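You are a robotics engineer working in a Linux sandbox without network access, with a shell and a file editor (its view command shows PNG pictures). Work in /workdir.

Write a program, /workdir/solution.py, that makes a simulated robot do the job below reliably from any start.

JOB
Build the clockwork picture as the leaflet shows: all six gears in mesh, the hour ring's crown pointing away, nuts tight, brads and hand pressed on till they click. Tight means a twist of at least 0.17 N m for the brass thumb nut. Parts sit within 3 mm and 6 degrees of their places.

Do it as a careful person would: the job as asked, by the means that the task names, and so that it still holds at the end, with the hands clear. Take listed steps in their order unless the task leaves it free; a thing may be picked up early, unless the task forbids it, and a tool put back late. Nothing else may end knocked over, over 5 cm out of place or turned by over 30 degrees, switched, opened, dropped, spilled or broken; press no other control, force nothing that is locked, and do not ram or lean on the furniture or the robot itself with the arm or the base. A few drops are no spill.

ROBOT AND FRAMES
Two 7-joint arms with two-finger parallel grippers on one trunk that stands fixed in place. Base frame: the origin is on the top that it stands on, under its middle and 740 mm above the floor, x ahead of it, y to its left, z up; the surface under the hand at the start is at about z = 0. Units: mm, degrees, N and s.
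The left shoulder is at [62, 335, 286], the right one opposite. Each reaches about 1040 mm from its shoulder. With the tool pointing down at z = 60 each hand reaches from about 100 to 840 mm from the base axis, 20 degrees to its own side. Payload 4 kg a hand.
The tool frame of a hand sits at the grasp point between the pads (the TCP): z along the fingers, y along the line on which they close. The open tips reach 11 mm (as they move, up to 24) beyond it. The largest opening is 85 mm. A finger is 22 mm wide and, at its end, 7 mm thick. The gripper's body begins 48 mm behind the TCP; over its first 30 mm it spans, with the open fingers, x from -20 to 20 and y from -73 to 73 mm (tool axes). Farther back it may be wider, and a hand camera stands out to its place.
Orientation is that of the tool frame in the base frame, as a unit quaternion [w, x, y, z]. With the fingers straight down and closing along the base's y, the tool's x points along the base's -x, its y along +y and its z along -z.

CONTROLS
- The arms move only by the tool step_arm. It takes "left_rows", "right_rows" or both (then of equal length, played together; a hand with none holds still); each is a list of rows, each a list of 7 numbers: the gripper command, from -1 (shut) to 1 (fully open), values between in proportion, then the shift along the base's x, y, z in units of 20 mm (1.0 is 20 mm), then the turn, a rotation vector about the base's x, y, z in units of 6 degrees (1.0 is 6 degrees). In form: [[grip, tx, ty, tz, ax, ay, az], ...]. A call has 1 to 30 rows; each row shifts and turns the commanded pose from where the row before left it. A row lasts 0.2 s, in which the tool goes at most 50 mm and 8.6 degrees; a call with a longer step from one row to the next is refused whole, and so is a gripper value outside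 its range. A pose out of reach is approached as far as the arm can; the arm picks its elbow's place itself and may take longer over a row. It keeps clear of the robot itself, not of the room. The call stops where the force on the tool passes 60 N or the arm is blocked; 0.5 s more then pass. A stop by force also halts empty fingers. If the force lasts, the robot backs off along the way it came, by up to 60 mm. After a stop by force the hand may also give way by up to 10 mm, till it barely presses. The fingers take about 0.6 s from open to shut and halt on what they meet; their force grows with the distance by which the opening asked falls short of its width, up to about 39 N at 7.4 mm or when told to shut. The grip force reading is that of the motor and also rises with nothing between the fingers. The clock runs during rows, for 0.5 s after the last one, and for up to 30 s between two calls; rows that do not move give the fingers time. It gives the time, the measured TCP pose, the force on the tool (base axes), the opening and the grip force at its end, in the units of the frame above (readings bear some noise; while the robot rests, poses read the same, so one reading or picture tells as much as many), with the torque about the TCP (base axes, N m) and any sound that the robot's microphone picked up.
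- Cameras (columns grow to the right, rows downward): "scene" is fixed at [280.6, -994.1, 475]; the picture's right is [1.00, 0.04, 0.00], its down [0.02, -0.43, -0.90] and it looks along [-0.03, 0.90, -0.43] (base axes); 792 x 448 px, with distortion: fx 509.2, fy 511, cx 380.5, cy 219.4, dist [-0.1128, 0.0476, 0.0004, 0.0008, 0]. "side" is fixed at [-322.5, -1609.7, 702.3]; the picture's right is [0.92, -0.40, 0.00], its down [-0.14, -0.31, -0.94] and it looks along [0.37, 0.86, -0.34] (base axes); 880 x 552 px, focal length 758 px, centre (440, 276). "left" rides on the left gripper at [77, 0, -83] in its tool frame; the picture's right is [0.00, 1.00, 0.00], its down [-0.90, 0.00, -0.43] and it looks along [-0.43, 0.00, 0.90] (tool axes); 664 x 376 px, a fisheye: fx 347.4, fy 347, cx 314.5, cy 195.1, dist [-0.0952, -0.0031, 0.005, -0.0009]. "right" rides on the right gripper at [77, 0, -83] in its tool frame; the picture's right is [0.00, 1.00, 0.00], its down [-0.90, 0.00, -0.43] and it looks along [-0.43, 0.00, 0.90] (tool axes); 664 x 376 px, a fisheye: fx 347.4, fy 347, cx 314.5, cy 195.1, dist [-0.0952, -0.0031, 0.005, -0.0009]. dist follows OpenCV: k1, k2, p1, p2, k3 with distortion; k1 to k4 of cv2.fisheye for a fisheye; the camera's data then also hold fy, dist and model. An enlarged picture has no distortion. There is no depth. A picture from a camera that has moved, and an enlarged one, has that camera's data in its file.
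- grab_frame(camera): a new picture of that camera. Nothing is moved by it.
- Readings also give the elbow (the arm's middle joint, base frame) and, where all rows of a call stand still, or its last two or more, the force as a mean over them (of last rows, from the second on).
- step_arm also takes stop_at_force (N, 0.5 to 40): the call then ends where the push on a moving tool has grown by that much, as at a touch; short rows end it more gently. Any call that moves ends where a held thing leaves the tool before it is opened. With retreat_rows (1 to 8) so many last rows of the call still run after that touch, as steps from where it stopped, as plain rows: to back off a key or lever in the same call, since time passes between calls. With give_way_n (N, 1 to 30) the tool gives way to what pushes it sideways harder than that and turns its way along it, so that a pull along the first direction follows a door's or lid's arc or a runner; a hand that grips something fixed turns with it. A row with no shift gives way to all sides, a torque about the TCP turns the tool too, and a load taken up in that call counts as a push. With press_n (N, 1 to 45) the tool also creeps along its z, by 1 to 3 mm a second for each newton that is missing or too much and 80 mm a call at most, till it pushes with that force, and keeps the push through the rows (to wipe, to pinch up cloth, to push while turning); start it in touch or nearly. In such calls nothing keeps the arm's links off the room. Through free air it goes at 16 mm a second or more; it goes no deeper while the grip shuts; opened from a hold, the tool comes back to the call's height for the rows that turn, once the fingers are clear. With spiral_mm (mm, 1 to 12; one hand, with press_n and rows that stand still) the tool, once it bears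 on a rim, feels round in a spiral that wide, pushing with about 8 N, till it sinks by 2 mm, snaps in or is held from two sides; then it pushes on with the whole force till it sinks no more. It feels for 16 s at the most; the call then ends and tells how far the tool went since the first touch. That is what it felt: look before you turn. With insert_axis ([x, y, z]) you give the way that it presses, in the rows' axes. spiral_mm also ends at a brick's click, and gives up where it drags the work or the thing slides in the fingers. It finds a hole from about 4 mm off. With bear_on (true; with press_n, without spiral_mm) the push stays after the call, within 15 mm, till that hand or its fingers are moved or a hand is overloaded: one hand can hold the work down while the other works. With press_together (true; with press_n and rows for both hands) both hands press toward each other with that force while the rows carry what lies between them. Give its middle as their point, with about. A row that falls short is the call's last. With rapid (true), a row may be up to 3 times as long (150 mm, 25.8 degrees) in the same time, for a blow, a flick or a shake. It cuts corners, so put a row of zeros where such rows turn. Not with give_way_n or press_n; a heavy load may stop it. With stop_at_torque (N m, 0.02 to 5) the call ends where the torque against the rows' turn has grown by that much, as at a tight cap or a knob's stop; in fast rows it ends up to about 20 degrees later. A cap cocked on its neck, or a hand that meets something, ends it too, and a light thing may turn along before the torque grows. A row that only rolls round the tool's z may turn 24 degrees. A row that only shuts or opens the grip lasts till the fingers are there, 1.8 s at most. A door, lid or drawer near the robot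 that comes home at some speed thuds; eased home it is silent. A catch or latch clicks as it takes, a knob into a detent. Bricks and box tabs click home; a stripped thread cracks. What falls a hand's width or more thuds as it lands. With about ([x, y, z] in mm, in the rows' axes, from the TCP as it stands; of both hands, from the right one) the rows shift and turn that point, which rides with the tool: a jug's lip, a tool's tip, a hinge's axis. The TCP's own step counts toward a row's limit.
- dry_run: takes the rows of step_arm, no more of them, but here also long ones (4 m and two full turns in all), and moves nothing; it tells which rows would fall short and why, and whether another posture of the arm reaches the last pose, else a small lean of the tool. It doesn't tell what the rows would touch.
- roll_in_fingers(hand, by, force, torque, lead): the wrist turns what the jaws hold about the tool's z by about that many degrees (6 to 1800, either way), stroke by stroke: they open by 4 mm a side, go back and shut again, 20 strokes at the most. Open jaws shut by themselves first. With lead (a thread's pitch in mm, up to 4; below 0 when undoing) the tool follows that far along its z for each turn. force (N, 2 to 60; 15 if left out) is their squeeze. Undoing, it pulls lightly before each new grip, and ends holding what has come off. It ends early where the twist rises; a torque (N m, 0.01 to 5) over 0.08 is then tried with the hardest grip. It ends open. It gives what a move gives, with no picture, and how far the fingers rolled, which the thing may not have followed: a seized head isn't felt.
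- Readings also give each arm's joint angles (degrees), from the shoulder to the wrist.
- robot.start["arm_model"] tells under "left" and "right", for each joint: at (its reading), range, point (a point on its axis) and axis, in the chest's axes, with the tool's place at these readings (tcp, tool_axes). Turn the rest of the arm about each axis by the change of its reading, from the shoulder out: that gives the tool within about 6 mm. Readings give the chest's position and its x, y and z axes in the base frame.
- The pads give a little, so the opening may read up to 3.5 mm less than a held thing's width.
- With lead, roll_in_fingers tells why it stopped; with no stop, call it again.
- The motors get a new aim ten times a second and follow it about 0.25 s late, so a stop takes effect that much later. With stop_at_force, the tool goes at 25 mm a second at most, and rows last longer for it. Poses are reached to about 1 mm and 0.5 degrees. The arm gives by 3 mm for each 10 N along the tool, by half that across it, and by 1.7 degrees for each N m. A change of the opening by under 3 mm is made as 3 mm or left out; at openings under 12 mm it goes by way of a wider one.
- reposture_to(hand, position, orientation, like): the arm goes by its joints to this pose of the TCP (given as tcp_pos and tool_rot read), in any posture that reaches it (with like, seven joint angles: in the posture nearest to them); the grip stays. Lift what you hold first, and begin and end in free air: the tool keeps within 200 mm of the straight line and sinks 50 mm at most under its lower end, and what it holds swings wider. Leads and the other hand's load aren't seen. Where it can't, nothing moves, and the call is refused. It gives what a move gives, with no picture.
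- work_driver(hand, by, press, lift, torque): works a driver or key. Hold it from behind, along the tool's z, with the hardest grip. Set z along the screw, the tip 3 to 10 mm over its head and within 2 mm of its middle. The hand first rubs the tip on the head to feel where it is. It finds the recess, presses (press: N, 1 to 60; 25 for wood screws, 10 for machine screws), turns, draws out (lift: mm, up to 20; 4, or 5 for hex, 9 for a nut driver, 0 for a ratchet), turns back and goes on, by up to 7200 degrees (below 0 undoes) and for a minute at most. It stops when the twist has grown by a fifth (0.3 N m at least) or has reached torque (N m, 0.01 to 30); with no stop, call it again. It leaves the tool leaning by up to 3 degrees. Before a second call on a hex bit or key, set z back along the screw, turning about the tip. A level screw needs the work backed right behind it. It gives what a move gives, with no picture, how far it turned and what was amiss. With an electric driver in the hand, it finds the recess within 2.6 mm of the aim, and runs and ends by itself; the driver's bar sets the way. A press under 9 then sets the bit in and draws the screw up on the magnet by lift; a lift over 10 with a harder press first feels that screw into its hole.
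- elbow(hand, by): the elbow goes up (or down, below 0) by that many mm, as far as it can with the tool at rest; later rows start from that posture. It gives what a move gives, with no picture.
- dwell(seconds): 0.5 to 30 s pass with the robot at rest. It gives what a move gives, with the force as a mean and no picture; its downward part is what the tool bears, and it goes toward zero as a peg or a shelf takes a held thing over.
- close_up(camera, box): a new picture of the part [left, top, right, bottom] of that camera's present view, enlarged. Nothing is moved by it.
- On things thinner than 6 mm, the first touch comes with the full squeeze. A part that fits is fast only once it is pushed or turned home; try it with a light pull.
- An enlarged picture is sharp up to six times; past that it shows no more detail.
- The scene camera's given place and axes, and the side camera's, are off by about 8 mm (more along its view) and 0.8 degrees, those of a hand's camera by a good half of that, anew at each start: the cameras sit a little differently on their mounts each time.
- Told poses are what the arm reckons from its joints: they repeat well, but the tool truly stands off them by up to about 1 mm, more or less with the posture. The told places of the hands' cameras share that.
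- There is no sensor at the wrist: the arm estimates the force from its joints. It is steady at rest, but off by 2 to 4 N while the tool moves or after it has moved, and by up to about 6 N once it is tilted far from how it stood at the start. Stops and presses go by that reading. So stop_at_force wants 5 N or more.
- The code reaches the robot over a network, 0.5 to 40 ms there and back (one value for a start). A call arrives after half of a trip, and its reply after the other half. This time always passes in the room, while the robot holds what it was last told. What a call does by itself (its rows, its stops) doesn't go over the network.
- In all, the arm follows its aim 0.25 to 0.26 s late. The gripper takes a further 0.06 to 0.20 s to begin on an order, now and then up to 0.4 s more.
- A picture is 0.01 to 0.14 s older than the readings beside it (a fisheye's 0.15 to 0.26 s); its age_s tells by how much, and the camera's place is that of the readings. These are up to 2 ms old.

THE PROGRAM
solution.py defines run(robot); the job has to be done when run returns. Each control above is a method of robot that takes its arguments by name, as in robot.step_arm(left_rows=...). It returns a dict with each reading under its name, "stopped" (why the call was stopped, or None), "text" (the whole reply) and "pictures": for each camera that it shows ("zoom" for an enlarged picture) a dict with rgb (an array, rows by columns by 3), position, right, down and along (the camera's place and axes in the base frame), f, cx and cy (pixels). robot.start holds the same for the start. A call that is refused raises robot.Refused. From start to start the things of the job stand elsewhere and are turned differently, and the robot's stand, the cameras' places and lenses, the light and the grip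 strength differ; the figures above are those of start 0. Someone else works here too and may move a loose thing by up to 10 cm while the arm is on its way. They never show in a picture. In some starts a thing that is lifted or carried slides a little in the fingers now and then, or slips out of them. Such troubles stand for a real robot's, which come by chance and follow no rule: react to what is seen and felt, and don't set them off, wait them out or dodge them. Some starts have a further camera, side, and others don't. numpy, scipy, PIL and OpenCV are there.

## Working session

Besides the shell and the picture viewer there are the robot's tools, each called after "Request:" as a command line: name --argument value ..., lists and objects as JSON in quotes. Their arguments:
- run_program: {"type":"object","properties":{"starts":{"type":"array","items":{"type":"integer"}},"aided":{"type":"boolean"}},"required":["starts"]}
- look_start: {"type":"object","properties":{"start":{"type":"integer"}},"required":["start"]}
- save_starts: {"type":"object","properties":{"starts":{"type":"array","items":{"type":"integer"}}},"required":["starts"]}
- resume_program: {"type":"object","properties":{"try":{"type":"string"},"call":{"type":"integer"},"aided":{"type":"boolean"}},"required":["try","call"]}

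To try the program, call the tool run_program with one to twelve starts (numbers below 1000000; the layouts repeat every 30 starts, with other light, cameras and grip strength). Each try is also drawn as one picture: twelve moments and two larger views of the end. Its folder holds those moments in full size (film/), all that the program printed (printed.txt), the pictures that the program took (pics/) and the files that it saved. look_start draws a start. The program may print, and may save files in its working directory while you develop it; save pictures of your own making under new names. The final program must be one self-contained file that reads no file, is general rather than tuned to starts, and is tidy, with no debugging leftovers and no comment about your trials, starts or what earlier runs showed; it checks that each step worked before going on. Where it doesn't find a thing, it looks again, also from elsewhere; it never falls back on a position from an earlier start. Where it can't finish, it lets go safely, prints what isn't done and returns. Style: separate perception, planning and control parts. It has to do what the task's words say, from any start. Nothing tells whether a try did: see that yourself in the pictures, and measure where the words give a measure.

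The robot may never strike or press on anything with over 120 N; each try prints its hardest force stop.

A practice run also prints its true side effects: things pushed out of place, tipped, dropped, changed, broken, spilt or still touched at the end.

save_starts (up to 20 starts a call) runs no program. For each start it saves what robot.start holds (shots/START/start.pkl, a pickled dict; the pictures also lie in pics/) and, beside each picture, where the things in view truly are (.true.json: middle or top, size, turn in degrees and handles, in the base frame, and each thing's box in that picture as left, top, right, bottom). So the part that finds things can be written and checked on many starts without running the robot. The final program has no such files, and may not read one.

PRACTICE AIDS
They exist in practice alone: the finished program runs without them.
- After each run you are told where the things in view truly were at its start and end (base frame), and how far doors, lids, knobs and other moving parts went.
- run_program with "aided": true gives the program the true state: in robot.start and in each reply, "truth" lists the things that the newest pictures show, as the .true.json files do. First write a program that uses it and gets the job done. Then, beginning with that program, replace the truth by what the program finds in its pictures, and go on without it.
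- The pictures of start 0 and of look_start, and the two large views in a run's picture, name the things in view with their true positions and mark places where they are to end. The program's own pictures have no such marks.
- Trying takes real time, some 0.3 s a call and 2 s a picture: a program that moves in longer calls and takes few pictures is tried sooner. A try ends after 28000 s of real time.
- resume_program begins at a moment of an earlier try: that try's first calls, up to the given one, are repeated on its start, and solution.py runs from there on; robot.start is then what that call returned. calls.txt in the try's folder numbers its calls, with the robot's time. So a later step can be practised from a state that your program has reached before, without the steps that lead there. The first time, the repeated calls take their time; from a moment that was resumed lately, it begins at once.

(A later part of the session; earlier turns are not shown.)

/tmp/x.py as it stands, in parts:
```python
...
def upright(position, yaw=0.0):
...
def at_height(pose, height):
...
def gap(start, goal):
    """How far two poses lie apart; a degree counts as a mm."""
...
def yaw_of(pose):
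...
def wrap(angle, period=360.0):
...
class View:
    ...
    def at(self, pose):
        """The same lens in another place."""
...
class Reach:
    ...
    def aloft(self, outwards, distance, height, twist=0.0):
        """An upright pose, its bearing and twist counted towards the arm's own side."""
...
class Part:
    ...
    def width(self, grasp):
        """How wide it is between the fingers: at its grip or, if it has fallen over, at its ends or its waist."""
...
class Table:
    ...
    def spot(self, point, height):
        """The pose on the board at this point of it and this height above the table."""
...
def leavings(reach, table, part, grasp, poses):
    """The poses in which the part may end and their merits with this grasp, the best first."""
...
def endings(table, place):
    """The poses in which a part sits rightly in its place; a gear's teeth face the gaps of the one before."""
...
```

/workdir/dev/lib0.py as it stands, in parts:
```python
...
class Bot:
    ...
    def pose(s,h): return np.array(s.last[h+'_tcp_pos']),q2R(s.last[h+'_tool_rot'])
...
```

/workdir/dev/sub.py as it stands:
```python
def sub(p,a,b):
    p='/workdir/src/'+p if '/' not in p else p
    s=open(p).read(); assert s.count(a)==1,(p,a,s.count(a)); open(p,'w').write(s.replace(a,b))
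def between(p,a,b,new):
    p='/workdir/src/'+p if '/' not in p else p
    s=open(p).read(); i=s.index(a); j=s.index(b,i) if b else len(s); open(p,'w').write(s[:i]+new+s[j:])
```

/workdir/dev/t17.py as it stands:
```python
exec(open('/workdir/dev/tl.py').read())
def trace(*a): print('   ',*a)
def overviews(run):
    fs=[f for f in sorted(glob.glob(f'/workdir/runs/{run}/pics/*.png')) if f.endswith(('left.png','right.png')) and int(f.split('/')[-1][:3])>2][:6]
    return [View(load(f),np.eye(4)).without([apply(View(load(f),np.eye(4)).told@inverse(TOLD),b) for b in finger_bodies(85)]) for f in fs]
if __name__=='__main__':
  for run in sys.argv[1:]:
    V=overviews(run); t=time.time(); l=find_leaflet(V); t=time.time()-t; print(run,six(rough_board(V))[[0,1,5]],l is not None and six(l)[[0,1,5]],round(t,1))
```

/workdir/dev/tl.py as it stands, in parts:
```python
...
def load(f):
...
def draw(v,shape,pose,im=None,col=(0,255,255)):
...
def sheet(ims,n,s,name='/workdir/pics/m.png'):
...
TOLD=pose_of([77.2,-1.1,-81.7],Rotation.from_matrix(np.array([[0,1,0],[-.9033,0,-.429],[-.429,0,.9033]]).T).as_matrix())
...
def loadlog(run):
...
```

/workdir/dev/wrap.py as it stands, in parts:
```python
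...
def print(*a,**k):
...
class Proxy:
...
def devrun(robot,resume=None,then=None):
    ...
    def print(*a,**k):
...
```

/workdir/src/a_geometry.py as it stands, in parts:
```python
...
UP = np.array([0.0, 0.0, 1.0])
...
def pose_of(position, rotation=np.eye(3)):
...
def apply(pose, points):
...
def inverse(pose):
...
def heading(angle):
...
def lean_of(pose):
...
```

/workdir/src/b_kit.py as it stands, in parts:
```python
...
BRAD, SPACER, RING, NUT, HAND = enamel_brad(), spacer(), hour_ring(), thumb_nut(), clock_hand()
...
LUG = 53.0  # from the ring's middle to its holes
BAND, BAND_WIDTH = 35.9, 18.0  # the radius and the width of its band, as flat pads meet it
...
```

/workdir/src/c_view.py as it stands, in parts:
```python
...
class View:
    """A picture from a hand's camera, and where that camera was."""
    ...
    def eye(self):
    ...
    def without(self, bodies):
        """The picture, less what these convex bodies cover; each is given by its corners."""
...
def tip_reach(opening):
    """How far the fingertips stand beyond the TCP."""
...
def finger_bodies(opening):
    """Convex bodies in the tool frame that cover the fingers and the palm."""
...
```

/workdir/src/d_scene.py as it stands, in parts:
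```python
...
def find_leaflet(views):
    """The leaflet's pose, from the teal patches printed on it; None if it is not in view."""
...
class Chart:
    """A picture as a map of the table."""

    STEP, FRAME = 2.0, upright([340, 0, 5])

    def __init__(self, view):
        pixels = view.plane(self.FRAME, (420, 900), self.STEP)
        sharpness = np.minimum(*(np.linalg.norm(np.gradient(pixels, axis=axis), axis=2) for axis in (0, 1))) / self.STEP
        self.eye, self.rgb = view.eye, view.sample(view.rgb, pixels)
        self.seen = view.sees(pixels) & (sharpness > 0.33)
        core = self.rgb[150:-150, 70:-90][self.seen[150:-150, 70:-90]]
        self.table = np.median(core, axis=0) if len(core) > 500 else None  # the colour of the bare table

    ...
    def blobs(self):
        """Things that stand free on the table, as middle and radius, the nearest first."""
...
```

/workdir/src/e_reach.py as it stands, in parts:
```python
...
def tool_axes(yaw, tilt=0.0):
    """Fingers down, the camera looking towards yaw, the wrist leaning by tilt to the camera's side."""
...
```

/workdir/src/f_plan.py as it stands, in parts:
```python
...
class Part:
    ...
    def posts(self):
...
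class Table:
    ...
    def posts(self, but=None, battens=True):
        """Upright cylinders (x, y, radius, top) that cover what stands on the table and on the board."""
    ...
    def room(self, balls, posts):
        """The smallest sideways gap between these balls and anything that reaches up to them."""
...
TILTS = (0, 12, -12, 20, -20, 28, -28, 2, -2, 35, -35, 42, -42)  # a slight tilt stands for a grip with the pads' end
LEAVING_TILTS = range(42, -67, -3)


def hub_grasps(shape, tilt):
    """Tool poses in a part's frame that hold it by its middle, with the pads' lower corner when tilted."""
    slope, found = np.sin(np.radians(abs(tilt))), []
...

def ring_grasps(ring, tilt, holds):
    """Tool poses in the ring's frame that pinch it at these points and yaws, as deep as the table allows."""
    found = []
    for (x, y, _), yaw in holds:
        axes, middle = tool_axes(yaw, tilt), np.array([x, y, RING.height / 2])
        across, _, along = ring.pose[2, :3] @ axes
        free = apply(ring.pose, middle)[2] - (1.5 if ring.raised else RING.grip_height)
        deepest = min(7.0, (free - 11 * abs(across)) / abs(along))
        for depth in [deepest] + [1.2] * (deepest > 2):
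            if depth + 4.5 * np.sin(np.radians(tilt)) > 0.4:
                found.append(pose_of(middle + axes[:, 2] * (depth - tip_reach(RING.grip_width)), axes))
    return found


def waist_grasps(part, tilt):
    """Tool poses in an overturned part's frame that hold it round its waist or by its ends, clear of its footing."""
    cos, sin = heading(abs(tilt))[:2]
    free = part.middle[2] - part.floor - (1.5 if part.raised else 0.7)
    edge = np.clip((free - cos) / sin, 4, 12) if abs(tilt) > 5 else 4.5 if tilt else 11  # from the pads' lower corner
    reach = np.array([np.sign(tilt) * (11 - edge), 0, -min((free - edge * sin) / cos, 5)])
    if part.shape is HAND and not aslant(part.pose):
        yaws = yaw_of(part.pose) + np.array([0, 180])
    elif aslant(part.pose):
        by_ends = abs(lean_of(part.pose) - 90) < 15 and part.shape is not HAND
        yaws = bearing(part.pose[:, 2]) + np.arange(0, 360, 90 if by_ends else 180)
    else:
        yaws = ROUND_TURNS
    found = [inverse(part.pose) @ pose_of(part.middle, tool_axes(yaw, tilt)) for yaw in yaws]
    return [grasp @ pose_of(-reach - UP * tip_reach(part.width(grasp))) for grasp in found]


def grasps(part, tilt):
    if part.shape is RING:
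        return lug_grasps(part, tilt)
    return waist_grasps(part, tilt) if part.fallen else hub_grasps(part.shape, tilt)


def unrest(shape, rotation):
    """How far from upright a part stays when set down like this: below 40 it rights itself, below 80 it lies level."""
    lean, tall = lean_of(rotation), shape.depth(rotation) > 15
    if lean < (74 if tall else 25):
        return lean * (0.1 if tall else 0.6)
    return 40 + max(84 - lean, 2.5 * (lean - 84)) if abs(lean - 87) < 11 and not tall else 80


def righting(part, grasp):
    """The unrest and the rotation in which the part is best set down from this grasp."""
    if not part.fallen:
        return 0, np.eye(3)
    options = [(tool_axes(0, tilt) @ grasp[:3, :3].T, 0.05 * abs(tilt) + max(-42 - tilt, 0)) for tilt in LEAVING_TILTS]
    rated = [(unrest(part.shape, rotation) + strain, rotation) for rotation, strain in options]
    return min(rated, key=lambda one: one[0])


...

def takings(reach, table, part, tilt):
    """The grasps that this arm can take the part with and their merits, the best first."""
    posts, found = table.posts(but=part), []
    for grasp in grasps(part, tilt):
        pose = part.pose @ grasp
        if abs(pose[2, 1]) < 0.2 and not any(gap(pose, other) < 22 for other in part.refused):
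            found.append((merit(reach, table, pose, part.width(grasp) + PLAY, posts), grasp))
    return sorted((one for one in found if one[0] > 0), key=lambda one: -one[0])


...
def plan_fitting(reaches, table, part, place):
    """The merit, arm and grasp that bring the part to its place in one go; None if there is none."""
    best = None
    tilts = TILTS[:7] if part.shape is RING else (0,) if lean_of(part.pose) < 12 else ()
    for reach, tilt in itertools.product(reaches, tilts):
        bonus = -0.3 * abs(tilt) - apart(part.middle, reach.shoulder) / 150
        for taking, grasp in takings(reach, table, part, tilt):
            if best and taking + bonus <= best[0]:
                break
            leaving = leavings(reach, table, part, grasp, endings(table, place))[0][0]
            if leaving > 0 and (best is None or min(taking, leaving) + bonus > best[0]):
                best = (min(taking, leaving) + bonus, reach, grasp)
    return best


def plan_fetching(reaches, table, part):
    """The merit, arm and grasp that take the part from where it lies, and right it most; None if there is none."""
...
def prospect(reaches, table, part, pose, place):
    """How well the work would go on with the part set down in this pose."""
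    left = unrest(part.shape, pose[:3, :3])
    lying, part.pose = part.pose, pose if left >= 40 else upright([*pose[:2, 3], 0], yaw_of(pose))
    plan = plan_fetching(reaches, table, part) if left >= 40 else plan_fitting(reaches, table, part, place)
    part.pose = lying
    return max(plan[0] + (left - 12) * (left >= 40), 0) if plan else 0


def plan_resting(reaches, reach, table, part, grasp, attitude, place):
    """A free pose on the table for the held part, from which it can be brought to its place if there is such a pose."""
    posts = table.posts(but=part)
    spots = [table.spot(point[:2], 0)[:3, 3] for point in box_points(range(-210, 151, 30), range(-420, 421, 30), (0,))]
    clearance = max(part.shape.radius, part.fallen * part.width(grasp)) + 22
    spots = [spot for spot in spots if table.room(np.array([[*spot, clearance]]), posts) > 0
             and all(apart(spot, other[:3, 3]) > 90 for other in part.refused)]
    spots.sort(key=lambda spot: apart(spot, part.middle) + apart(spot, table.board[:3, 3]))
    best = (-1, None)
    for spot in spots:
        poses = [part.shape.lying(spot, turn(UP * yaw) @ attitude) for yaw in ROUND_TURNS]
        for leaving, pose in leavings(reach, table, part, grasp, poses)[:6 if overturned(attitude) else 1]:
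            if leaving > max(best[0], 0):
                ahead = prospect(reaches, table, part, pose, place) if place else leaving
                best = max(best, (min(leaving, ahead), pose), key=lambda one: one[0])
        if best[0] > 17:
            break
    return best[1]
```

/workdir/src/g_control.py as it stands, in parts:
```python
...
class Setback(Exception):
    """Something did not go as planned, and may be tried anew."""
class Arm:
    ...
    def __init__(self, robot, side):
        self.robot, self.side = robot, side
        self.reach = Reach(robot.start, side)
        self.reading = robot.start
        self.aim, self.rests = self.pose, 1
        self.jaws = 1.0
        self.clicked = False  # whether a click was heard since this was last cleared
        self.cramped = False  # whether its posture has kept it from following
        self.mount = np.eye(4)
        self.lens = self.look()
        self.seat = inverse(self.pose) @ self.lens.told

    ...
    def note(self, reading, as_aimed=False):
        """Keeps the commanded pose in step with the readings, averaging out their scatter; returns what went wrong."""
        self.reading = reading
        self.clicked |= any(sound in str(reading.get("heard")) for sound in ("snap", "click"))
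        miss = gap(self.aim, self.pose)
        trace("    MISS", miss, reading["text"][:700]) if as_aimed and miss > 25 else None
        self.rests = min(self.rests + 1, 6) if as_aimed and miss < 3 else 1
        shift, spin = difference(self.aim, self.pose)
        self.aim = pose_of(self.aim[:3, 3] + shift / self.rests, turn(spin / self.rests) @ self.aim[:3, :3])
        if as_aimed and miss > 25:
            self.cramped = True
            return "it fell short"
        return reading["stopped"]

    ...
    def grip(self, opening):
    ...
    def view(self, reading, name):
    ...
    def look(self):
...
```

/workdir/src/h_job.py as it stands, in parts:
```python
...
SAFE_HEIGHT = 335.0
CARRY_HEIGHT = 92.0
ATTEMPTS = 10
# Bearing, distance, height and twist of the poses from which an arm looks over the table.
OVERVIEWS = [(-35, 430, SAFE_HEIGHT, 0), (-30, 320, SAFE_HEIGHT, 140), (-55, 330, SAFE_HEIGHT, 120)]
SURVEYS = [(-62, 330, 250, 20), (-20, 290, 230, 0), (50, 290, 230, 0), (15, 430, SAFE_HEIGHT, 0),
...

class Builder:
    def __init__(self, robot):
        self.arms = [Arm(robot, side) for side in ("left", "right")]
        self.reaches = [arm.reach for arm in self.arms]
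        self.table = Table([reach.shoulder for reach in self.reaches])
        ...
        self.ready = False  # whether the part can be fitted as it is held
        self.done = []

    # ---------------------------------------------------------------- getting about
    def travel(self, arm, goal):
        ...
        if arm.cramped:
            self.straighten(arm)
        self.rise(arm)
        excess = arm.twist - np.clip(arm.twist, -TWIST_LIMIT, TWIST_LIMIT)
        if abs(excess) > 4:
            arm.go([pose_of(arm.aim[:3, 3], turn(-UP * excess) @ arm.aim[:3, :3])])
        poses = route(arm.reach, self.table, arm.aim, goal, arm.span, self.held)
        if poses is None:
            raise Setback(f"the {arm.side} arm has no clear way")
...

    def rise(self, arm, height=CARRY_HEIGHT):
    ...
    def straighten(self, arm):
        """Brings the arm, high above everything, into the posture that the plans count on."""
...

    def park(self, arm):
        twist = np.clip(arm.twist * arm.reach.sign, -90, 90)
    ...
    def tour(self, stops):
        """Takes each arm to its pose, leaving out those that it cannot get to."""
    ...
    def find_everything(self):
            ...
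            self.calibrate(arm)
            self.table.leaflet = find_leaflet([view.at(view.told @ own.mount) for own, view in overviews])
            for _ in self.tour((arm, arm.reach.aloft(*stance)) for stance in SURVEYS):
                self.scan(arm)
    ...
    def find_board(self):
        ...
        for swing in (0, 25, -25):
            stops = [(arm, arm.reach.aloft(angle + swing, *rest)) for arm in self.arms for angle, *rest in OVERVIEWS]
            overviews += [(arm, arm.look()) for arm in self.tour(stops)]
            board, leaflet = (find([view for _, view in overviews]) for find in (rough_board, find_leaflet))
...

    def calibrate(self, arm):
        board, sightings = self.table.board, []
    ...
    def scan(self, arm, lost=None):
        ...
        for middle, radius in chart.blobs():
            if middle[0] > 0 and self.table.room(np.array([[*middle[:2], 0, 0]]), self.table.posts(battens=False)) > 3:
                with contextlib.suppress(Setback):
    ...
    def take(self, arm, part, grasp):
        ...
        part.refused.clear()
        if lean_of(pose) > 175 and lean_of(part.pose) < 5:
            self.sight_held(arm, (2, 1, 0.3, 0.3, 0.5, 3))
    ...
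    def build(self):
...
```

```bash
cd /workdir && python - <<'E'
exec(open('dev/sub.py').read())
between('f_plan.py','def ring_grasps','def waist_grasps','''def ring_grasps(ring, tilt, holds):
    """Tool poses in the ring's frame for these holds (point, yaw, depth), no deeper than the table allows."""
    found = []
    for point, yaw, deepest in holds:
        axes, middle = tool_axes(yaw, tilt), point + UP * RING.height / 2
        across, _, along = np.abs(ring.pose[2, :3] @ axes)
        free = apply(ring.pose, middle)[2] - (1.5 if ring.raised else RING.grip_height)
        depth = min(deepest, (free - 11 * across) / along)
        if depth + 4.5 * np.sin(np.radians(tilt)) > 0.4:
            found.append(pose_of(middle + axes[:, 2] * (depth - tip_reach(RING.grip_width)), axes))
    return found


''')
sub('f_plan.py','LEAVING_TILTS = range(42, -67, -3)\n','''LEAVING_TILTS = range(42, -67, -3)
LUG_HOLDS = [(heading(yaw) * (LUG + 4.5), yaw, 7.0) for yaw in (0, 180)]  # these keep the ring under the camera
BAND_HOLDS = [(heading(angle + half) * BAND, angle + flip, depth) for angle in range(40, 141, 20)
              for half, flip, depth in itertools.product((0, 180), (0, 180), (5.0, 1.2))]
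''')
between('f_plan.py','def grasps(part','def unrest','''def grasps(part, tilt, to_fit):
    if part.shape is RING:
        return ring_grasps(part, tilt, LUG_HOLDS if to_fit else LUG_HOLDS + BAND_HOLDS)
    return waist_grasps(part, tilt) if part.fallen else hub_grasps(part.shape, tilt)


''')
sub('f_plan.py','def takings(reach, table, part, tilt):','def takings(reach, table, part, tilt, to_fit=False):')
sub('f_plan.py','for grasp in grasps(part, tilt):','for grasp in grasps(part, tilt, to_fit):')
sub('f_plan.py','        for taking, grasp in takings(reach, table, part, tilt):\n','        for taking, grasp in takings(reach, table, part, tilt, to_fit=True):\n')
sub('f_plan.py','    tilts = TILTS[:7] if part.shape is RING else (0,) if lean_of(part.pose) < 12 else ()\n','    tilts = TILTS[:7] if part.shape is RING else (0,) if lean_of(part.pose) < 12 else ()\n')
sub('h_job.py','if middle[0] > 0 and self.table.room(np.array([[*middle[:2], 0, 0]]), self.table.posts(battens=False)) > 3:','if self.table.room(np.array([[*middle[:2], 0, 0]]), self.table.posts(battens=False)) > 3:')
E
python - <<'E'
import sys; sys.argv=['x']
exec(open('/workdir/dev/t17.py').read())
def trace(*a): pass
for run in ('041_start17','041_start15','040_start13'):
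  fs=[f for f in sorted(glob.glob(f'/workdir/runs/{run}/pics/*.png')) if f.endswith(('left.png','right.png')) and 35<int(f.split('/')[-1][:3])<135]
  out=[]; ims=[]
  for f in fs:
    v=View(load(f),np.eye(4)); v=v.without([apply(v.told@inverse(TOLD),b) for b in finger_bodies(85)]); c=Chart(v)
    if c.table is not None: out+=[(f[-13:-4],m[:2].round().tolist(),round(r)) for m,r in c.blobs() if m[0]<20]; ims.append((c.rgb*c.seen[...,None])[200:700,:130])
  print(run,out)
  if run=='041_start17': cv2.imwrite('pics/m.png',np.hstack(ims)[:,:,::-1])
E
```

```text
041_start17 [('043_right', [-14.0, 15.0], 73), ('043_right', [-0.0, -193.0], 31), ('059_right', [-2.0, -195.0], 32), ('080_right', [12.0, -200.0], 30), ('080_right', [-10.0, -1.0], 79), ('/098_left', [-15.0, -6.0], 73), ('/098_left', [1.0, -199.0], 31), ('/105_left', [-4.0, -206.0], 36), ('/111_left', [-64.0, 544.0], 16), ('/121_left', [7.0, 9.0], 46), ('/124_left', [-27.0, 433.0], 50), ('/124_left', [-15.0, -3.0], 74)]
041_start15 [('041_right', [-14.0, 34.0], 92), ('041_right', [-72.0, -121.0], 25), ('041_right', [-71.0, -191.0], 27), ('041_right', [-73.0, 340.0], 26), ('050_right', [-74.0, 227.0], 28), ('063_right', [-74.0, -575.0], 28), ('063_right', [-40.0, -414.0], 36), ('063_right', [-39.0, -864.0], 36), ('063_right', [-67.0, -394.0], 50), ('072_right', [-3.0, 34.0], 90), ('078_right', [-55.0, -301.0], 27), ('078_right', [-15.0, -1.0], 77), ('/095_left', [-62.0, 196.0], 26), ('/099_left', [-67.0, -225.0], 30), ('/105_left', [-69.0, 393.0], 45), ('/119_left', [-11.0, 0.0], 76), ('/119_left', [-65.0, 438.0], 18)]
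040_start13 [('041_right', [-12.0, 10.0], 74), ('074_right', [17.0, -19.0], 47), ('074_right', [-23.0, 47.0], 72), ('078_right', [-13.0, 2.0], 77), ('/096_left', [-10.0, -16.0], 75), ('/119_left', [-6.0, 1.0], 86)]
```

View /workdir/pics/m.png

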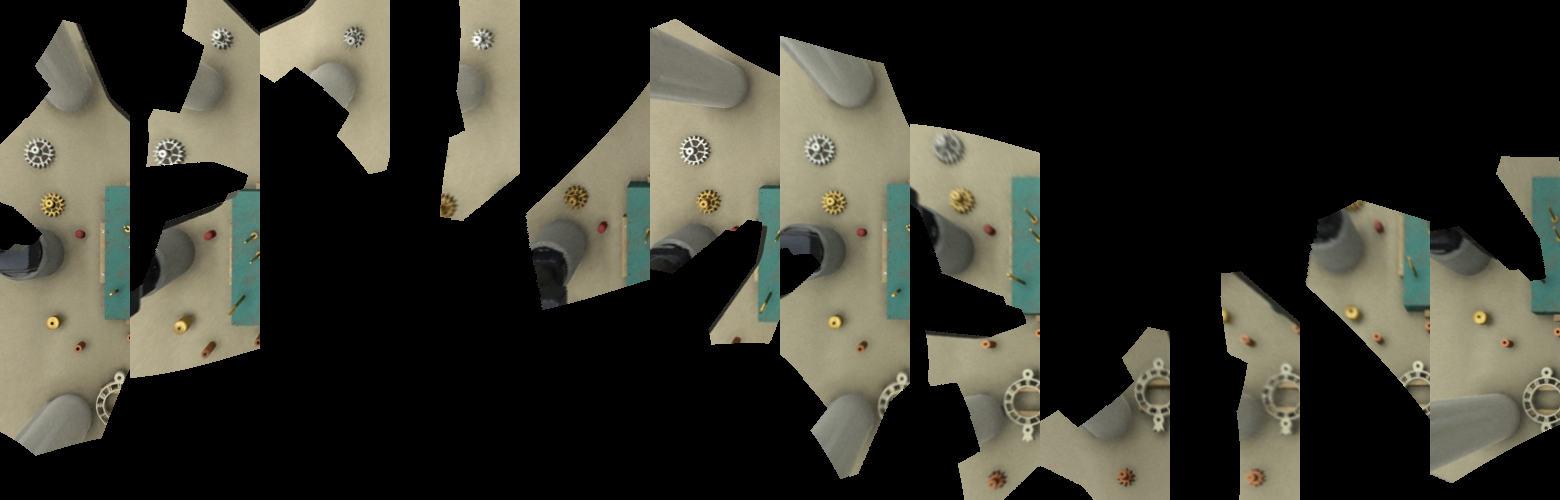

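```bash
cd /workdir && python - <<'E'
exec(open('dev/sub.py').read())
sub('d_scene.py','upright([340, 0, 5])','upright([280, 0, 5])')
sub('d_scene.py','(420, 900), self.STEP','(480, 900), self.STEP')
sub('d_scene.py','self.rgb[150:-150, 70:-90][self.seen[150:-150, 70:-90]]','self.rgb[150:-150, 130:-90][self.seen[150:-150, 130:-90]]')
sub('g_control.py','''        self.mount = np.eye(4)
''','''        self.bumped = False   # whether it has run into something
        self.mount = np.eye(4)
''')
sub('g_control.py','''        miss = gap(self.aim, self.pose)
''','''        self.bumped |= "passed its limit" in str(reading["stopped"])
        miss = gap(self.aim, self.pose)
''')
sub('h_job.py','ATTEMPTS = 10\n','ATTEMPTS = 10\nBUMPS = 3  # after so many the hands stay up\n')
sub('h_job.py','''        self.done = []
''','''        self.bumps = 0
        self.done = []
''')
sub('h_job.py','''            self.straighten(arm)
        self.rise(arm)
        excess''','''            self.straighten(arm)
        if arm.bumped:
            self.take_stock(arm)
        if self.bumps >= BUMPS and goal[2, 3] < SAFE_HEIGHT - 1:
            raise Setback("something unseen is in the way")
        self.rise(arm)
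        excess''')
sub('h_job.py','''    def park(self, arm):''','''    def take_stock(self, arm):
        """After a bump the arm goes up and looks anew where the leaflet stands."""
        arm.bumped, self.bumps = False, self.bumps + 1
        self.rise(arm, SAFE_HEIGHT - 50)
        stops = [stop for swing in (0, -25) for stop in overview_stops(arm, swing)]
        leaflet = find_leaflet([arm.look() for _ in itertools.chain([arm], self.tour(stops))])
        self.table.leaflet = self.table.leaflet if leaflet is None else leaflet

    def park(self, arm):''')
sub('h_job.py','''            stops = [(arm, arm.reach.aloft(angle + swing, *rest)) for arm in self.arms for angle, *rest in OVERVIEWS]
''','''            stops = [stop for arm in self.arms for stop in overview_stops(arm, swing)]
''')
sub('h_job.py','''

class Builder:''','''

def overview_stops(arm, swing):
    return [(arm, arm.reach.aloft(outwards + swing, *rest)) for outwards, *rest in OVERVIEWS]


class Builder:''')
sub('h_job.py','''            self.table.leaflet = find_leaflet([view.at(view.told @ own.mount) for own, view in overviews])
''','''            self.place_leaflet([view.at(view.told @ own.mount) for own, view in overviews])
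''')
sub('h_job.py','''        leaflet = find_leaflet([arm.look() for _ in itertools.chain([arm], self.tour(stops))])
        self.table.leaflet = self.table.leaflet if leaflet is None else leaflet
''','''        self.place_leaflet([arm.look() for _ in itertools.chain([arm], self.tour(stops))])
''')
sub('h_job.py','''    def calibrate(self, arm):''','''    def place_leaflet(self, views):
        leaflet = find_leaflet(views)
        if leaflet is not None:
            self.table.leaflet = leaflet

    def calibrate(self, arm):''')
sub('h_job.py','        if lean_of(pose) > 175 and lean_of(part.pose) < 5:','        if self.ready and lean_of(pose) > 175 and lean_of(part.pose) < 5:')
E
cat >> dev/wrap.py <<'E'
def juggle(spots):
    """practice only: lets the held part fall at each of these board points in turn"""
    spots=list(spots); old=Builder.line_up
    def line_up(self,arm,place):
        while spots:
            x,y,yaw=spots.pop(0)
            ending=leavings(arm.reach,self.table,self.held,self.grasp,endings(self.table,place))[0][1]
            goal=at_height(upright(self.table.spot((x,y),0)[:3,3],yaw_of(ending)+yaw)@self.grasp,CARRY_HEIGHT)
            try: self.travel(arm,goal)
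            except Setback as why: trace('no way',why); continue
            arm.grip(self.held.width(self.grasp)+8); arm.grip(0)
            print('INJECT',place.shape.name,x,y,yaw); raise Setback('injected')
        return old(self,arm,place)
    Builder.line_up=line_up
E
cat > solution.py <<'E'
exec(open('/workdir/dev/wrap.py').read())
def run(robot): devrun(robot)
E
python dev/build.py /tmp/x.py; grep "step 13" runs/029_*/trace.txt
```

```text
1923 lines; long: [] []
runs/029_start34/trace.txt:[420] == step 13 hour ring t 774.1
runs/029_start35/trace.txt:[395] == step 13 hour ring t 696.7
runs/029_start37/trace.txt:[417] == step 13 hour ring t 776.4
runs/029_start38/trace.txt:[380] == step 13 hour ring t 698.6
runs/029_start39/trace.txt:[358] == step 13 hour ring t 633.8
runs/029_start6/trace.txt:[371] == step 13 hour ring t 657.1
```

Request:
run_program --starts '[17,15]' --aided true

```text
start 17: the program ran to its end; ended at 1719 s after 641 calls; force stops 0; side effects: none; picture: runs/042_start17/film.png
truly, at the start (base frame, mm): largest brass gear middle [281.0, 234.0, 14.0], turned -38.0 degrees; large pewter gear middle [1.0, -198.0, 7.0], turned -170.0 degrees; smallest copper gear middle [96.0, 452.0, 7.0], turned -85.0 degrees; medium brass gear middle [28.0, -95.0, 7.0], turned 154.0 degrees; small pewter gear middle [103.0, -428.0, 7.0], turned -163.0 degrees; broad copper gear middle [283.0, -199.0, 7.0], turned 162.0 degrees; copper spacer middle [186.0, 164.0, 7.0], turned 74.0 degrees; copper spacer middle [85.0, 186.0, 7.0], turned 40.0 degrees; hour ring middle [165.0, 302.0, 12.0], turned 0.0 degrees; enamel brad middle [83.0, -37.0, 6.0], turned -107.0 degrees; enamel brad middle [199.0, -209.0, 6.0], turned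 -159.0 degrees; enamel brad middle [330.0, 7.0, 6.0], turned 177.0 degrees; enamel brad middle [262.0, -414.0, 6.0], turned -172.0 degrees; enamel brad middle [408.0, 337.0, 6.0], turned -155.0 degrees; brass thumb nut middle [385.0, 288.0, 7.0], turned -36.0 degrees; brass thumb nut middle [35.0, 136.0, 7.0], turned 6.0 degrees
truly, at the end (base frame, mm): largest brass gear middle [215.0, 72.0, 34.0], turned -141.0 degrees; large pewter gear middle [227.0, 15.0, 27.0], turned -39.0 degrees; smallest copper gear middle [192.0, -9.0, 27.0], turned -136.0 degrees; medium brass gear middle [183.0, -45.0, 27.0], turned -172.0 degrees; small pewter gear middle [220.0, -58.0, 27.0], turned -64.0 degrees; broad copper gear middle [247.0, -91.0, 27.0], turned -100.0 degrees; copper spacer middle [268.0, 71.0, 25.0], turned -15.0 degrees; copper spacer middle [162.0, 72.0, 25.0], turned -139.0 degrees; hour ring middle [222.0, 73.0, 34.0], turned -90.0 degrees; enamel brad middle [247.0, -91.0, 40.0], turned 0.0 degrees; enamel brad middle [182.0, -45.0, 40.0], turned -60.0 degrees; enamel brad middle [192.0, -9.0, 40.0], turned -105.0 degrees; enamel brad middle [220.0, -57.0, 40.0], turned -60.0 degrees; enamel brad middle [227.0, 15.0, 40.0], turned -105.0 degrees; brass thumb nut middle [268.0, 72.0, 44.0], turned 1.0 degrees; brass thumb nut middle [162.0, 72.0, 44.0], turned 119.0 degrees
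[127] Setback: the fingers missed the largest brass gear
[136] Setback: the largest brass gear was not where it had been
[191] Setback: the right arm did not get there: stopped in row 19 (right hand): the held thing left the tool; the commanded pose is now 
[250] Setback: the right arm did not get there: stopped in row 5 (right hand): the held thing left the tool; the commanded pose is now t
[479] Setback: the right arm did not get there: stopped in row 7 (right hand): the held thing left the tool; the commanded pose is now t
[536] Setback: the right arm did not get there: stopped in row 6 (right hand): the held thing left the tool; the commanded pose is now t
[641] DONE 17

start 15: the program ran to its end; ended at 1827 s after 738 calls; force stops 0; side effects: none; picture: runs/042_start15/film.png
truly, at the start (base frame, mm): largest brass gear middle [398.0, 212.0, 14.0], turned 107.0 degrees; large pewter gear middle [115.0, -465.0, 7.0], turned -59.0 degrees; smallest copper gear middle [502.0, 49.0, 7.0], turned 46.0 degrees; medium brass gear middle [251.0, -645.0, 7.0], turned -173.0 degrees; small pewter gear middle [532.0, -513.0, 7.0], turned 147.0 degrees; broad copper gear middle [378.0, -590.0, 7.0], turned 86.0 degrees; copper spacer middle [157.0, -149.0, 7.0], turned -89.0 degrees; copper spacer middle [146.0, -53.0, 7.0], turned 77.0 degrees; hour ring middle [265.0, 102.0, 12.0], turned 0.0 degrees; enamel brad middle [167.0, -592.0, 6.0], turned 137.0 degrees; enamel brad middle [312.0, -477.0, 6.0], turned 114.0 degrees; enamel brad middle [353.0, -522.0, 6.0], turned 159.0 degrees; enamel brad middle [188.0, -419.0, 6.0], turned -30.0 degrees; enamel brad middle [286.0, 225.0, 6.0], turned 157.0 degrees; brass thumb nut middle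 [208.0, -114.0, 7.0], turned -87.0 degrees; brass thumb nut middle [136.0, 146.0, 7.0], turned -97.0 degrees
truly, at the end (base frame, mm): largest brass gear middle [315.0, -128.0, 34.0], turned 168.0 degrees; large pewter gear middle [327.0, -184.0, 27.0], turned 39.0 degrees; smallest copper gear middle [292.0, -209.0, 27.0], turned 47.0 degrees; medium brass gear middle [282.0, -244.0, 27.0], turned 106.0 degrees; small pewter gear middle [320.0, -256.0, 27.0], turned -148.0 degrees; broad copper gear middle [346.0, -291.0, 27.0], turned 98.0 degrees; copper spacer middle [262.0, -127.0, 25.0], turned 76.0 degrees; copper spacer middle [368.0, -128.0, 25.0], turned -152.0 degrees; hour ring middle [322.0, -128.0, 34.0], turned -90.0 degrees; enamel brad middle [320.0, -257.0, 40.0], turned -151.0 degrees; enamel brad middle [292.0, -209.0, 40.0], turned -165.0 degrees; enamel brad middle [327.0, -184.0, 40.0], turned -47.0 degrees; enamel brad middle [346.0, -290.0, 40.0], turned -105.0 degrees; enamel brad middle [282.0, -244.0, 40.0], turned -180.0 degrees; brass thumb nut middle [368.0, -127.0, 44.0], turned -135.0 degrees; brass thumb nut middle [262.0, -127.0, 44.0], turned -151.0 degrees
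[286] Setback: the fingers missed the enamel brad
[293] Setback: the enamel brad was not where it had been
[449] Setback: the right arm did not get there: stopped in row 13 (right hand): the held thing left the tool; the commanded pose is now 
[576] Setback: the left arm did not get there: stopped in row 5 (left hand): the held thing left the tool; the commanded pose is now the
[577] Setback: the left arm did not get there: stopped in row 3 (left hand): the held thing left the tool; the commanded pose is now the
[581] Setback: the brass thumb nut has moved
[688] Setback: the brass thumb nut cannot be brought to its place
[738] DONE 17
```

```bash
cd /workdir && awk -F'[][]' '$2>=568 && $2<=700' runs/042_start15/trace.txt | grep -v "blob\|board\|covered\|spots\|fits" | cut -c1-170 | head -60; grep "step 13" runs/042_start1*/trace.txt
```

```text
[570]   lies brass thumb nut left [435.59  47.52  12.77  78.61  52.72 -52.58] 0.76 0.76 [-37.8  474.76  55.92 -52.3   -0.  ]
[572]     feel [-0.38 -0.05  0.81] [0.1, 0.2, 2.5] None
[573]   opening 24.7 [-0.38 -0.15  0.91]
[573]   resting [436.31  39.71  12.82] 84.38 [-34.25 454.69  55.29 -55.75  -6.  ]
[576] Setback: the left arm did not get there: stopped in row 5 (left hand): the held thing left the tool; the commanded pose is now the measured one
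[576] == setback t 1272.3
[577] Setback: the left arm did not get there: stopped in row 3 (left hand): the held thing left the tool; the commanded pose is now the measured one
[577] == setback t 1273.2
[581]   lies brass thumb nut right [437.5   54.97  18.18  78.72  50.41 -51.16] 0.84 0.84 [ 44.45 527.39  72.87  45.51  -0.  ]
[581] Setback: the brass thumb nut has moved
[581] == setback t 1286.2
[584]   lies brass thumb nut left [437.67  50.81  17.93  80.55  47.36 -48.15] 0.72 0.72 [-36.93 472.07  61.63 -53.21   0.  ]
[586]     feel [-0.    0.07 -0.41] [-1.2, -1.1, 1.1] None
[587]   opening 24.0 [ 0.2   0.07 -0.01]
[587]   resting [436.31  39.71  12.86] 83.87 [-34.19 455.1   54.39 -55.81  -6.  ]
[591]     feel [ 0.06 -0.43  7.81] [-2.3, -1.0, 2.2] stopped in row 13 (left hand): the force on the tool changed by as muc
[602]   lies brass thumb nut left [437.34  47.88  12.78  77.81  54.28 -53.74] 0.77 0.77 [-37.6  476.1   55.91 -52.38   0.  ]
[604]     feel [-0.08 -0.1   1.01] [-0.5, -0.4, 1.1] None
[605]   opening 24.7 [ 0.02 -0.1   1.01]
[605]   resting [436.31  39.71  12.84] 84.23 [-34.22 454.91  55.4  -55.78  -6.  ]
[609]     feel [ 0.12 -0.3   2.  ] [-1.6, -0.3, 5.1] None
[619]   lies brass thumb nut left [439.13  47.09  12.74  75.32  59.8  -60.66] 0.78 0.78 [-37.56 477.68  55.91 -52.34  -0.  ]
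[621]     feel [0.19 0.38 0.84] [-1.3, -2.2, 2.0] None
[622]   opening 24.5 [0.29 0.28 0.94]
[622]   resting [436.31  39.71  12.85] 84.17 [-34.15 455.01  55.3  -55.85  -6.  ]
[626]     feel [-0.06  0.02  1.9 ] [0.0, 0.3, 2.9] None
[636]   lies brass thumb nut left [436.87  47.09  12.74  74.3   61.15 -61.25] 0.73 0.73 [-37.72 476.08  55.89 -51.91   0.  ]
[638]     feel [-0.24 -0.11  0.52] [-2.2, -0.9, 1.4] None
[639]   opening 24.5 [-0.14 -0.21  0.62]
[639]   resting [436.31  39.71  12.86] 84.11 [-34.24 454.86  55.05 -55.76  -6.  ]
[643]     feel [0.18 0.05 2.15] [-1.9, -1.5, 4.5] None
[654]   lies brass thumb nut left [436.19  46.86  12.75  68.92  70.38 -70.57] 0.79 0.79 [-37.79 476.06  55.92 -52.32   0.  ]
[656]     feel [-0.14 -0.39  0.82] [-1.5, -0.2, 1.7] None
[657]   opening 24.5 [-0.14 -0.39  0.92]
[657]   resting [406.32  39.86  12.85] 84.09 [-37.33 424.03  55.35 -37.67  -6.  ]
[661]     feel [0.15 0.03 2.15] [-1.4, -0.1, 5.0] None
[672]   lies brass thumb nut left [405.2   47.56  12.65  69.07  61.47 -40.86] 0.84 0.84 [-44.38 511.56  48.51 -30.75  12.  ]
[674]     feel [-0.24 -0.27  0.7 ] [-2.3, -0.8, 2.8] None
[675]   opening 24.7 [-0.14 -0.27  0.8 ]
[675]   resting [436.31  39.71  10.89] 23.99 [ -10.23  573.4   -79.99 -124.77  -54.  ]
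[679]     feel [-0.24  0.29  2.1 ] [-0.8, 0.3, 4.7] None
[688] Setback: the brass thumb nut cannot be brought to its place
[688] == setback t 1489.6
[690]   lies brass thumb nut left [440.93  43.78   0.05   0.01  -0.01   6.43] 1.0 1.0 [-36.91 476.72  51.86 -66.75   0.  ]
[692]     feel [-0.23  0.03 -0.  ] [-1.8, -0.1, 2.2] None
[693]   opening 24.7 [-0.23  0.03 -0.  ]
[694]   held [ 0.08 -0.28 27.45] [ 0.05  0.09 -0.11 -0.02 -0.13  0.23] 1.0 0.8
[698]   held [ 0.13 -0.19 27.34] [-0.28  0.21 -0.04 -0.05 -0.2   0.09] 0.99 0.78
[700]     feel [ 0.07 -0.13  6.27] [-0.2, -1.5, 1.2] stopped in row 15 (left hand): the force on the tool changed by as muc
[700]   short 5.27
runs/042_start15/trace.txt:[424] == step 13 hour ring t 781.5
runs/042_start17/trace.txt:[471] == step 13 hour ring t 904.0
```

```bash
cd /workdir && python - <<'E'
exec(open('dev/sub.py').read())
between('f_plan.py','def unrest','def righting','''def unrest(shape, rotation):
    """How far from upright a part stays when it is set down like this."""
    lean, tall = lean_of(rotation), shape.depth(rotation) > 15
    if lean < (74 if tall else 25):
        return lean * (0.1 if tall else 0.6)
    return ON_ITS_SIDE + (max(84 - lean, 2.5 * (lean - 84)) if abs(lean - 87) < 11 and not tall else 40)


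''')
sub('f_plan.py','LUG_HOLDS = [','ON_ITS_SIDE = 60.0  # with less unrest than this a part rights itself\nLUG_HOLDS = [')
between('f_plan.py','    left = unrest(part.shape','def plan_resting','''    lying, stands = part.pose, unrest(part.shape, pose[:3, :3]) < ON_ITS_SIDE
    part.pose = upright([*pose[:2, 3], 0], yaw_of(pose)) if stands else pose
    plan = plan_fitting(reaches, table, part, place) if stands else plan_fetching(reaches, table, part)
    part.pose = lying
    return max(plan[0] + (0 if stands else 28), 0) if plan else 0


''')
E
cat > solution.py <<'E'
exec(open('/workdir/dev/wrap.py').read())
ATTEMPTS=22
def run(robot):
    def then(b):
        global STEPS
        STEPS=STEPS[:14]; b.build()
    juggle([(-10,148,30),(5,120,10),(0,95,0),(1,73,0),(-20,170,50),(10,55,15)])
    devrun(robot,('042_start15',424),then)
E
```

```text
(no output)
```

Request:
resume_program --try "042_start15" --call 424 --aided true

```text
start 15: the program ran to its end; ended at 1173 s after 140 calls; force stops 0; side effects: gc ring is still touched; picture: runs/043_start15/film.png
truly, at the start (base frame, mm): largest brass gear middle [398.0, 212.0, 14.0], turned 107.0 degrees; large pewter gear middle [115.0, -465.0, 7.0], turned -59.0 degrees; smallest copper gear middle [502.0, 49.0, 7.0], turned 46.0 degrees; medium brass gear middle [251.0, -645.0, 7.0], turned -173.0 degrees; small pewter gear middle [532.0, -513.0, 7.0], turned 147.0 degrees; broad copper gear middle [378.0, -590.0, 7.0], turned 86.0 degrees; copper spacer middle [157.0, -149.0, 7.0], turned -89.0 degrees; copper spacer middle [146.0, -53.0, 7.0], turned 77.0 degrees; hour ring middle [265.0, 102.0, 12.0], turned 0.0 degrees; enamel brad middle [167.0, -592.0, 6.0], turned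 137.0 degrees; enamel brad middle [312.0, -477.0, 6.0], turned 114.0 degrees; enamel brad middle [353.0, -522.0, 6.0], turned 159.0 degrees; enamel brad middle [188.0, -419.0, 6.0], turned -30.0 degrees; enamel brad middle [286.0, 225.0, 6.0], turned 157.0 degrees; brass thumb nut middle [208.0, -114.0, 7.0], turned -87.0 degrees; brass thumb nut middle [136.0, 146.0, 7.0], turned -97.0 degrees
truly, at the end (base frame, mm): largest brass gear middle [315.0, -128.0, 34.0], turned 168.0 degrees; large pewter gear middle [328.0, -185.0, 27.0], turned 39.0 degrees; smallest copper gear middle [292.0, -210.0, 27.0], turned 47.0 degrees; medium brass gear middle [283.0, -245.0, 27.0], turned 106.0 degrees; small pewter gear middle [321.0, -257.0, 27.0], turned -148.0 degrees; broad copper gear middle [347.0, -291.0, 27.0], turned 98.0 degrees; copper spacer middle [263.0, -128.0, 25.0], turned 76.0 degrees; copper spacer middle [368.0, -129.0, 25.0], turned -152.0 degrees; hour ring middle [309.0, -38.0, 14.0], turned -68.0 degrees; enamel brad middle [321.0, -257.0, 40.0], turned -150.0 degrees; enamel brad middle [292.0, -209.0, 40.0], turned -165.0 degrees; enamel brad middle [327.0, -185.0, 40.0], turned -47.0 degrees; enamel brad middle [347.0, -291.0, 40.0], turned -105.0 degrees; enamel brad middle [283.0, -245.0, 40.0], turned -180.0 degrees; brass thumb nut middle [208.0, -114.0, 7.0], turned -87.0 degrees; brass thumb nut middle [136.0, 146.0, 7.0], turned -97.0 degrees
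[436] INJECT hour ring -10 148 30
[436] Setback: injected
[452] Setback: the fingers met something on their way down to the hour ring
[457] Setback: the fingers met something on their way down to the hour ring
[463] Setback: the fingers met something on their way down to the hour ring
[469] Setback: the fingers met something on their way down to the hour ring
[474] Setback: the fingers met something on their way down to the hour ring
[480] Setback: the fingers met something on their way down to the hour ring
[485] Setback: the fingers met something on their way down to the hour ring
[491] Setback: the fingers met something on their way down to the hour ring
[499] Setback: the fingers missed the hour ring
[505] Setback: the fingers met something on their way down to the hour ring
[511] Setback: the fingers met something on their way down to the hour ring
[517] Setback: the fingers met something on their way down to the hour ring
[522] Setback: the fingers met something on their way down to the hour ring
[529] Setback: the fingers met something on their way down to the hour ring
[537] Setback: the fingers missed the hour ring
[537] Setback: the hour ring is out of reach
[541] Setback: the hour ring has moved
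[545] Setback: the fingers met something on their way down to the hour ring
[550] Setback: the fingers met something on their way down to the hour ring
[556] Setback: the fingers met something on their way down to the hour ring
[564] Setback: the fingers missed the hour ring
[564] GAVE UP could not fit the hour ring
```

```bash
cd /workdir; grep -v "board\|setback t" runs/043_start15/trace.txt | cut -c1-190 | sed -n 4,42p; ls runs/043_start15 | grep -v state; python - <<'E'
exec(open('/workdir/dev/tl.py').read())
L=[x for x in loadlog('043_start15') if x[0]=='lies']
sheet([draw(x[1],RING,x[5]) for x in (L[1],L[2],L[5])],3,470)
E
```

```text
[431]   opening 19.9 [ 0.19 -0.29 -0.28]
[432]   held [57.87 -0.14 19.2 ] [ 0.1  -0.25 -0.01 -0.04  0.14 -0.26] 0.8 0.75
[436] INJECT hour ring -10 148 30
[436] Setback: injected
[440]       fits hour ring [(16, 92, 14, 0.88, 0.55), (17, 92, 17, 0.8, 0.5), (17, 92, 17, 0.8, 0.5), (14, 88, 8, 0.81, 0.44)]
[440]     blob [335. -31.] 34.67 hour ring [300.93 -51.39  14.31 -16.     3.38  27.74]
[441]     blob [415. -43.] 13.04 None None
[442]       fits hour ring [(16, 90, 17, 0.13, 0.09), (15, 95, 17, 0.13, 0.09), (16, 144, 25, 0.12, 0.09), (16, 90, 17, 0.12, 0.08)]
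[442]     blob [266.  69.] 40.11 None None
[443]       fits hour ring [(16, 90, 8, 0.13, 0.09), (16, 101, 17, 0.13, 0.08), (17, 87, 17, 0.12, 0.08), (16, 91, 8, 0.11, 0.08)]
[443]     blob [266. 115.] 40.11 None None
[444]     blob [ 50.5 -28.5] 21.23 None None
[445]     blob [ -48. -271.] 13.6 None None
[446]       fits hour ring [(16, -72, 17, 0.3, 0.19), (15, -71, 8, 0.28, 0.18), (16, 29, 8, 0.3, 0.16), (16, 27, 17, 0.29, 0.16)]
[446]     blob [680. 338.] 35.78 None None
[447]     blob [703. 397.] 13.34 None None
[450]   lies hour ring right [301.16 -50.21  13.15 -14.56   3.37  28.46] 0.71 0.58 [ 58.11 475.31  39.66  10.67  14.94]
[452]     feel [-0.46  0.82  4.3 ] [-1.7, -1.2, -0.4] stopped in row 11 (right hand): the force on the tool changed by as mu
[452] Setback: the fingers met something on their way down to the hour ring
[455]   lies hour ring right [301.07 -49.88  12.25 -14.67   3.63  28.42] 0.85 0.78 [ 60.23 458.57  41.72  47.86  14.19]
[457]     feel [0.6 0.9 3.5] [0.3, 0.3, 1.9] stopped in row 12 (right hand): the force on the tool changed by as mu
[457] Setback: the fingers met something on their way down to the hour ring
[461]   lies hour ring right [300.83 -50.08  12.16 -15.33   3.5   28.31] 0.81 0.81 [  61.04  450.23   43.52 -113.41  -12.01]
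[463]     feel [ 0.79 -0.11  2.67] [-0.2, -0.4, 1.9] stopped in row 11 (right hand): the force on the tool changed by as mu
[463] Setback: the fingers met something on their way down to the hour ring
[467]   lies hour ring right [300.67 -49.81  12.05 -14.86   3.68  28.49] 0.89 0.86 [ 68.84 479.77  20.45  58.62  24.82]
[469]     feel [-0.32  1.02  2.86] [-0.8, -1.1, 5.7] None
[469] Setback: the fingers met something on their way down to the hour ring
[472]   lies hour ring right [300.66 -50.21  12.21 -14.96   3.55  28.34] 0.81 0.57 [ 54.38 410.63  50.21  34.34   3.14]
[474]     feel [-0.06  0.24  6.55] [-1.0, 0.5, 0.8] stopped in row 10 (right hand): the force on the tool changed by as mu
[474] Setback: the fingers met something on their way down to the hour ring
[478]   lies hour ring left [300.64 -50.47  12.23 -15.3    3.51  27.82] 0.87 0.87 [-54.97 395.82  48.62 -55.82  -2.13]
[480]     feel [ 0.03 -1.08  7.99] [-1.2, 0.4, 3.1] stopped in row 10 (left hand): the force on the tool changed by as muc
[480] Setback: the fingers met something on their way down to the hour ring
[483]   lies hour ring left [300.6  -50.37  12.27 -15.29   3.56  27.81] 0.85 0.85 [-52.37 407.94  49.23 -20.21  -2.91]
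[485]     feel [-0.37  0.39  7.19] [-1.4, 0.7, 2.4] stopped in row 10 (left hand): the force on the tool changed by as muc
[485] Setback: the fingers met something on their way down to the hour ring
[489]   lies hour ring right [300.86 -49.84  12.13 -14.68   3.47  28.35] 0.83 0.69 [ 52.84 429.1   46.28  74.12   0.51]
[491]     feel [-0.01 -0.05  9.07] [-0.9, 1.3, 1.1] stopped in row 10 (right hand): the force on the tool changed by as mu
calls.txt
film
film.png
log.pkl
pics
printed.txt
solution.py
trace.txt
```

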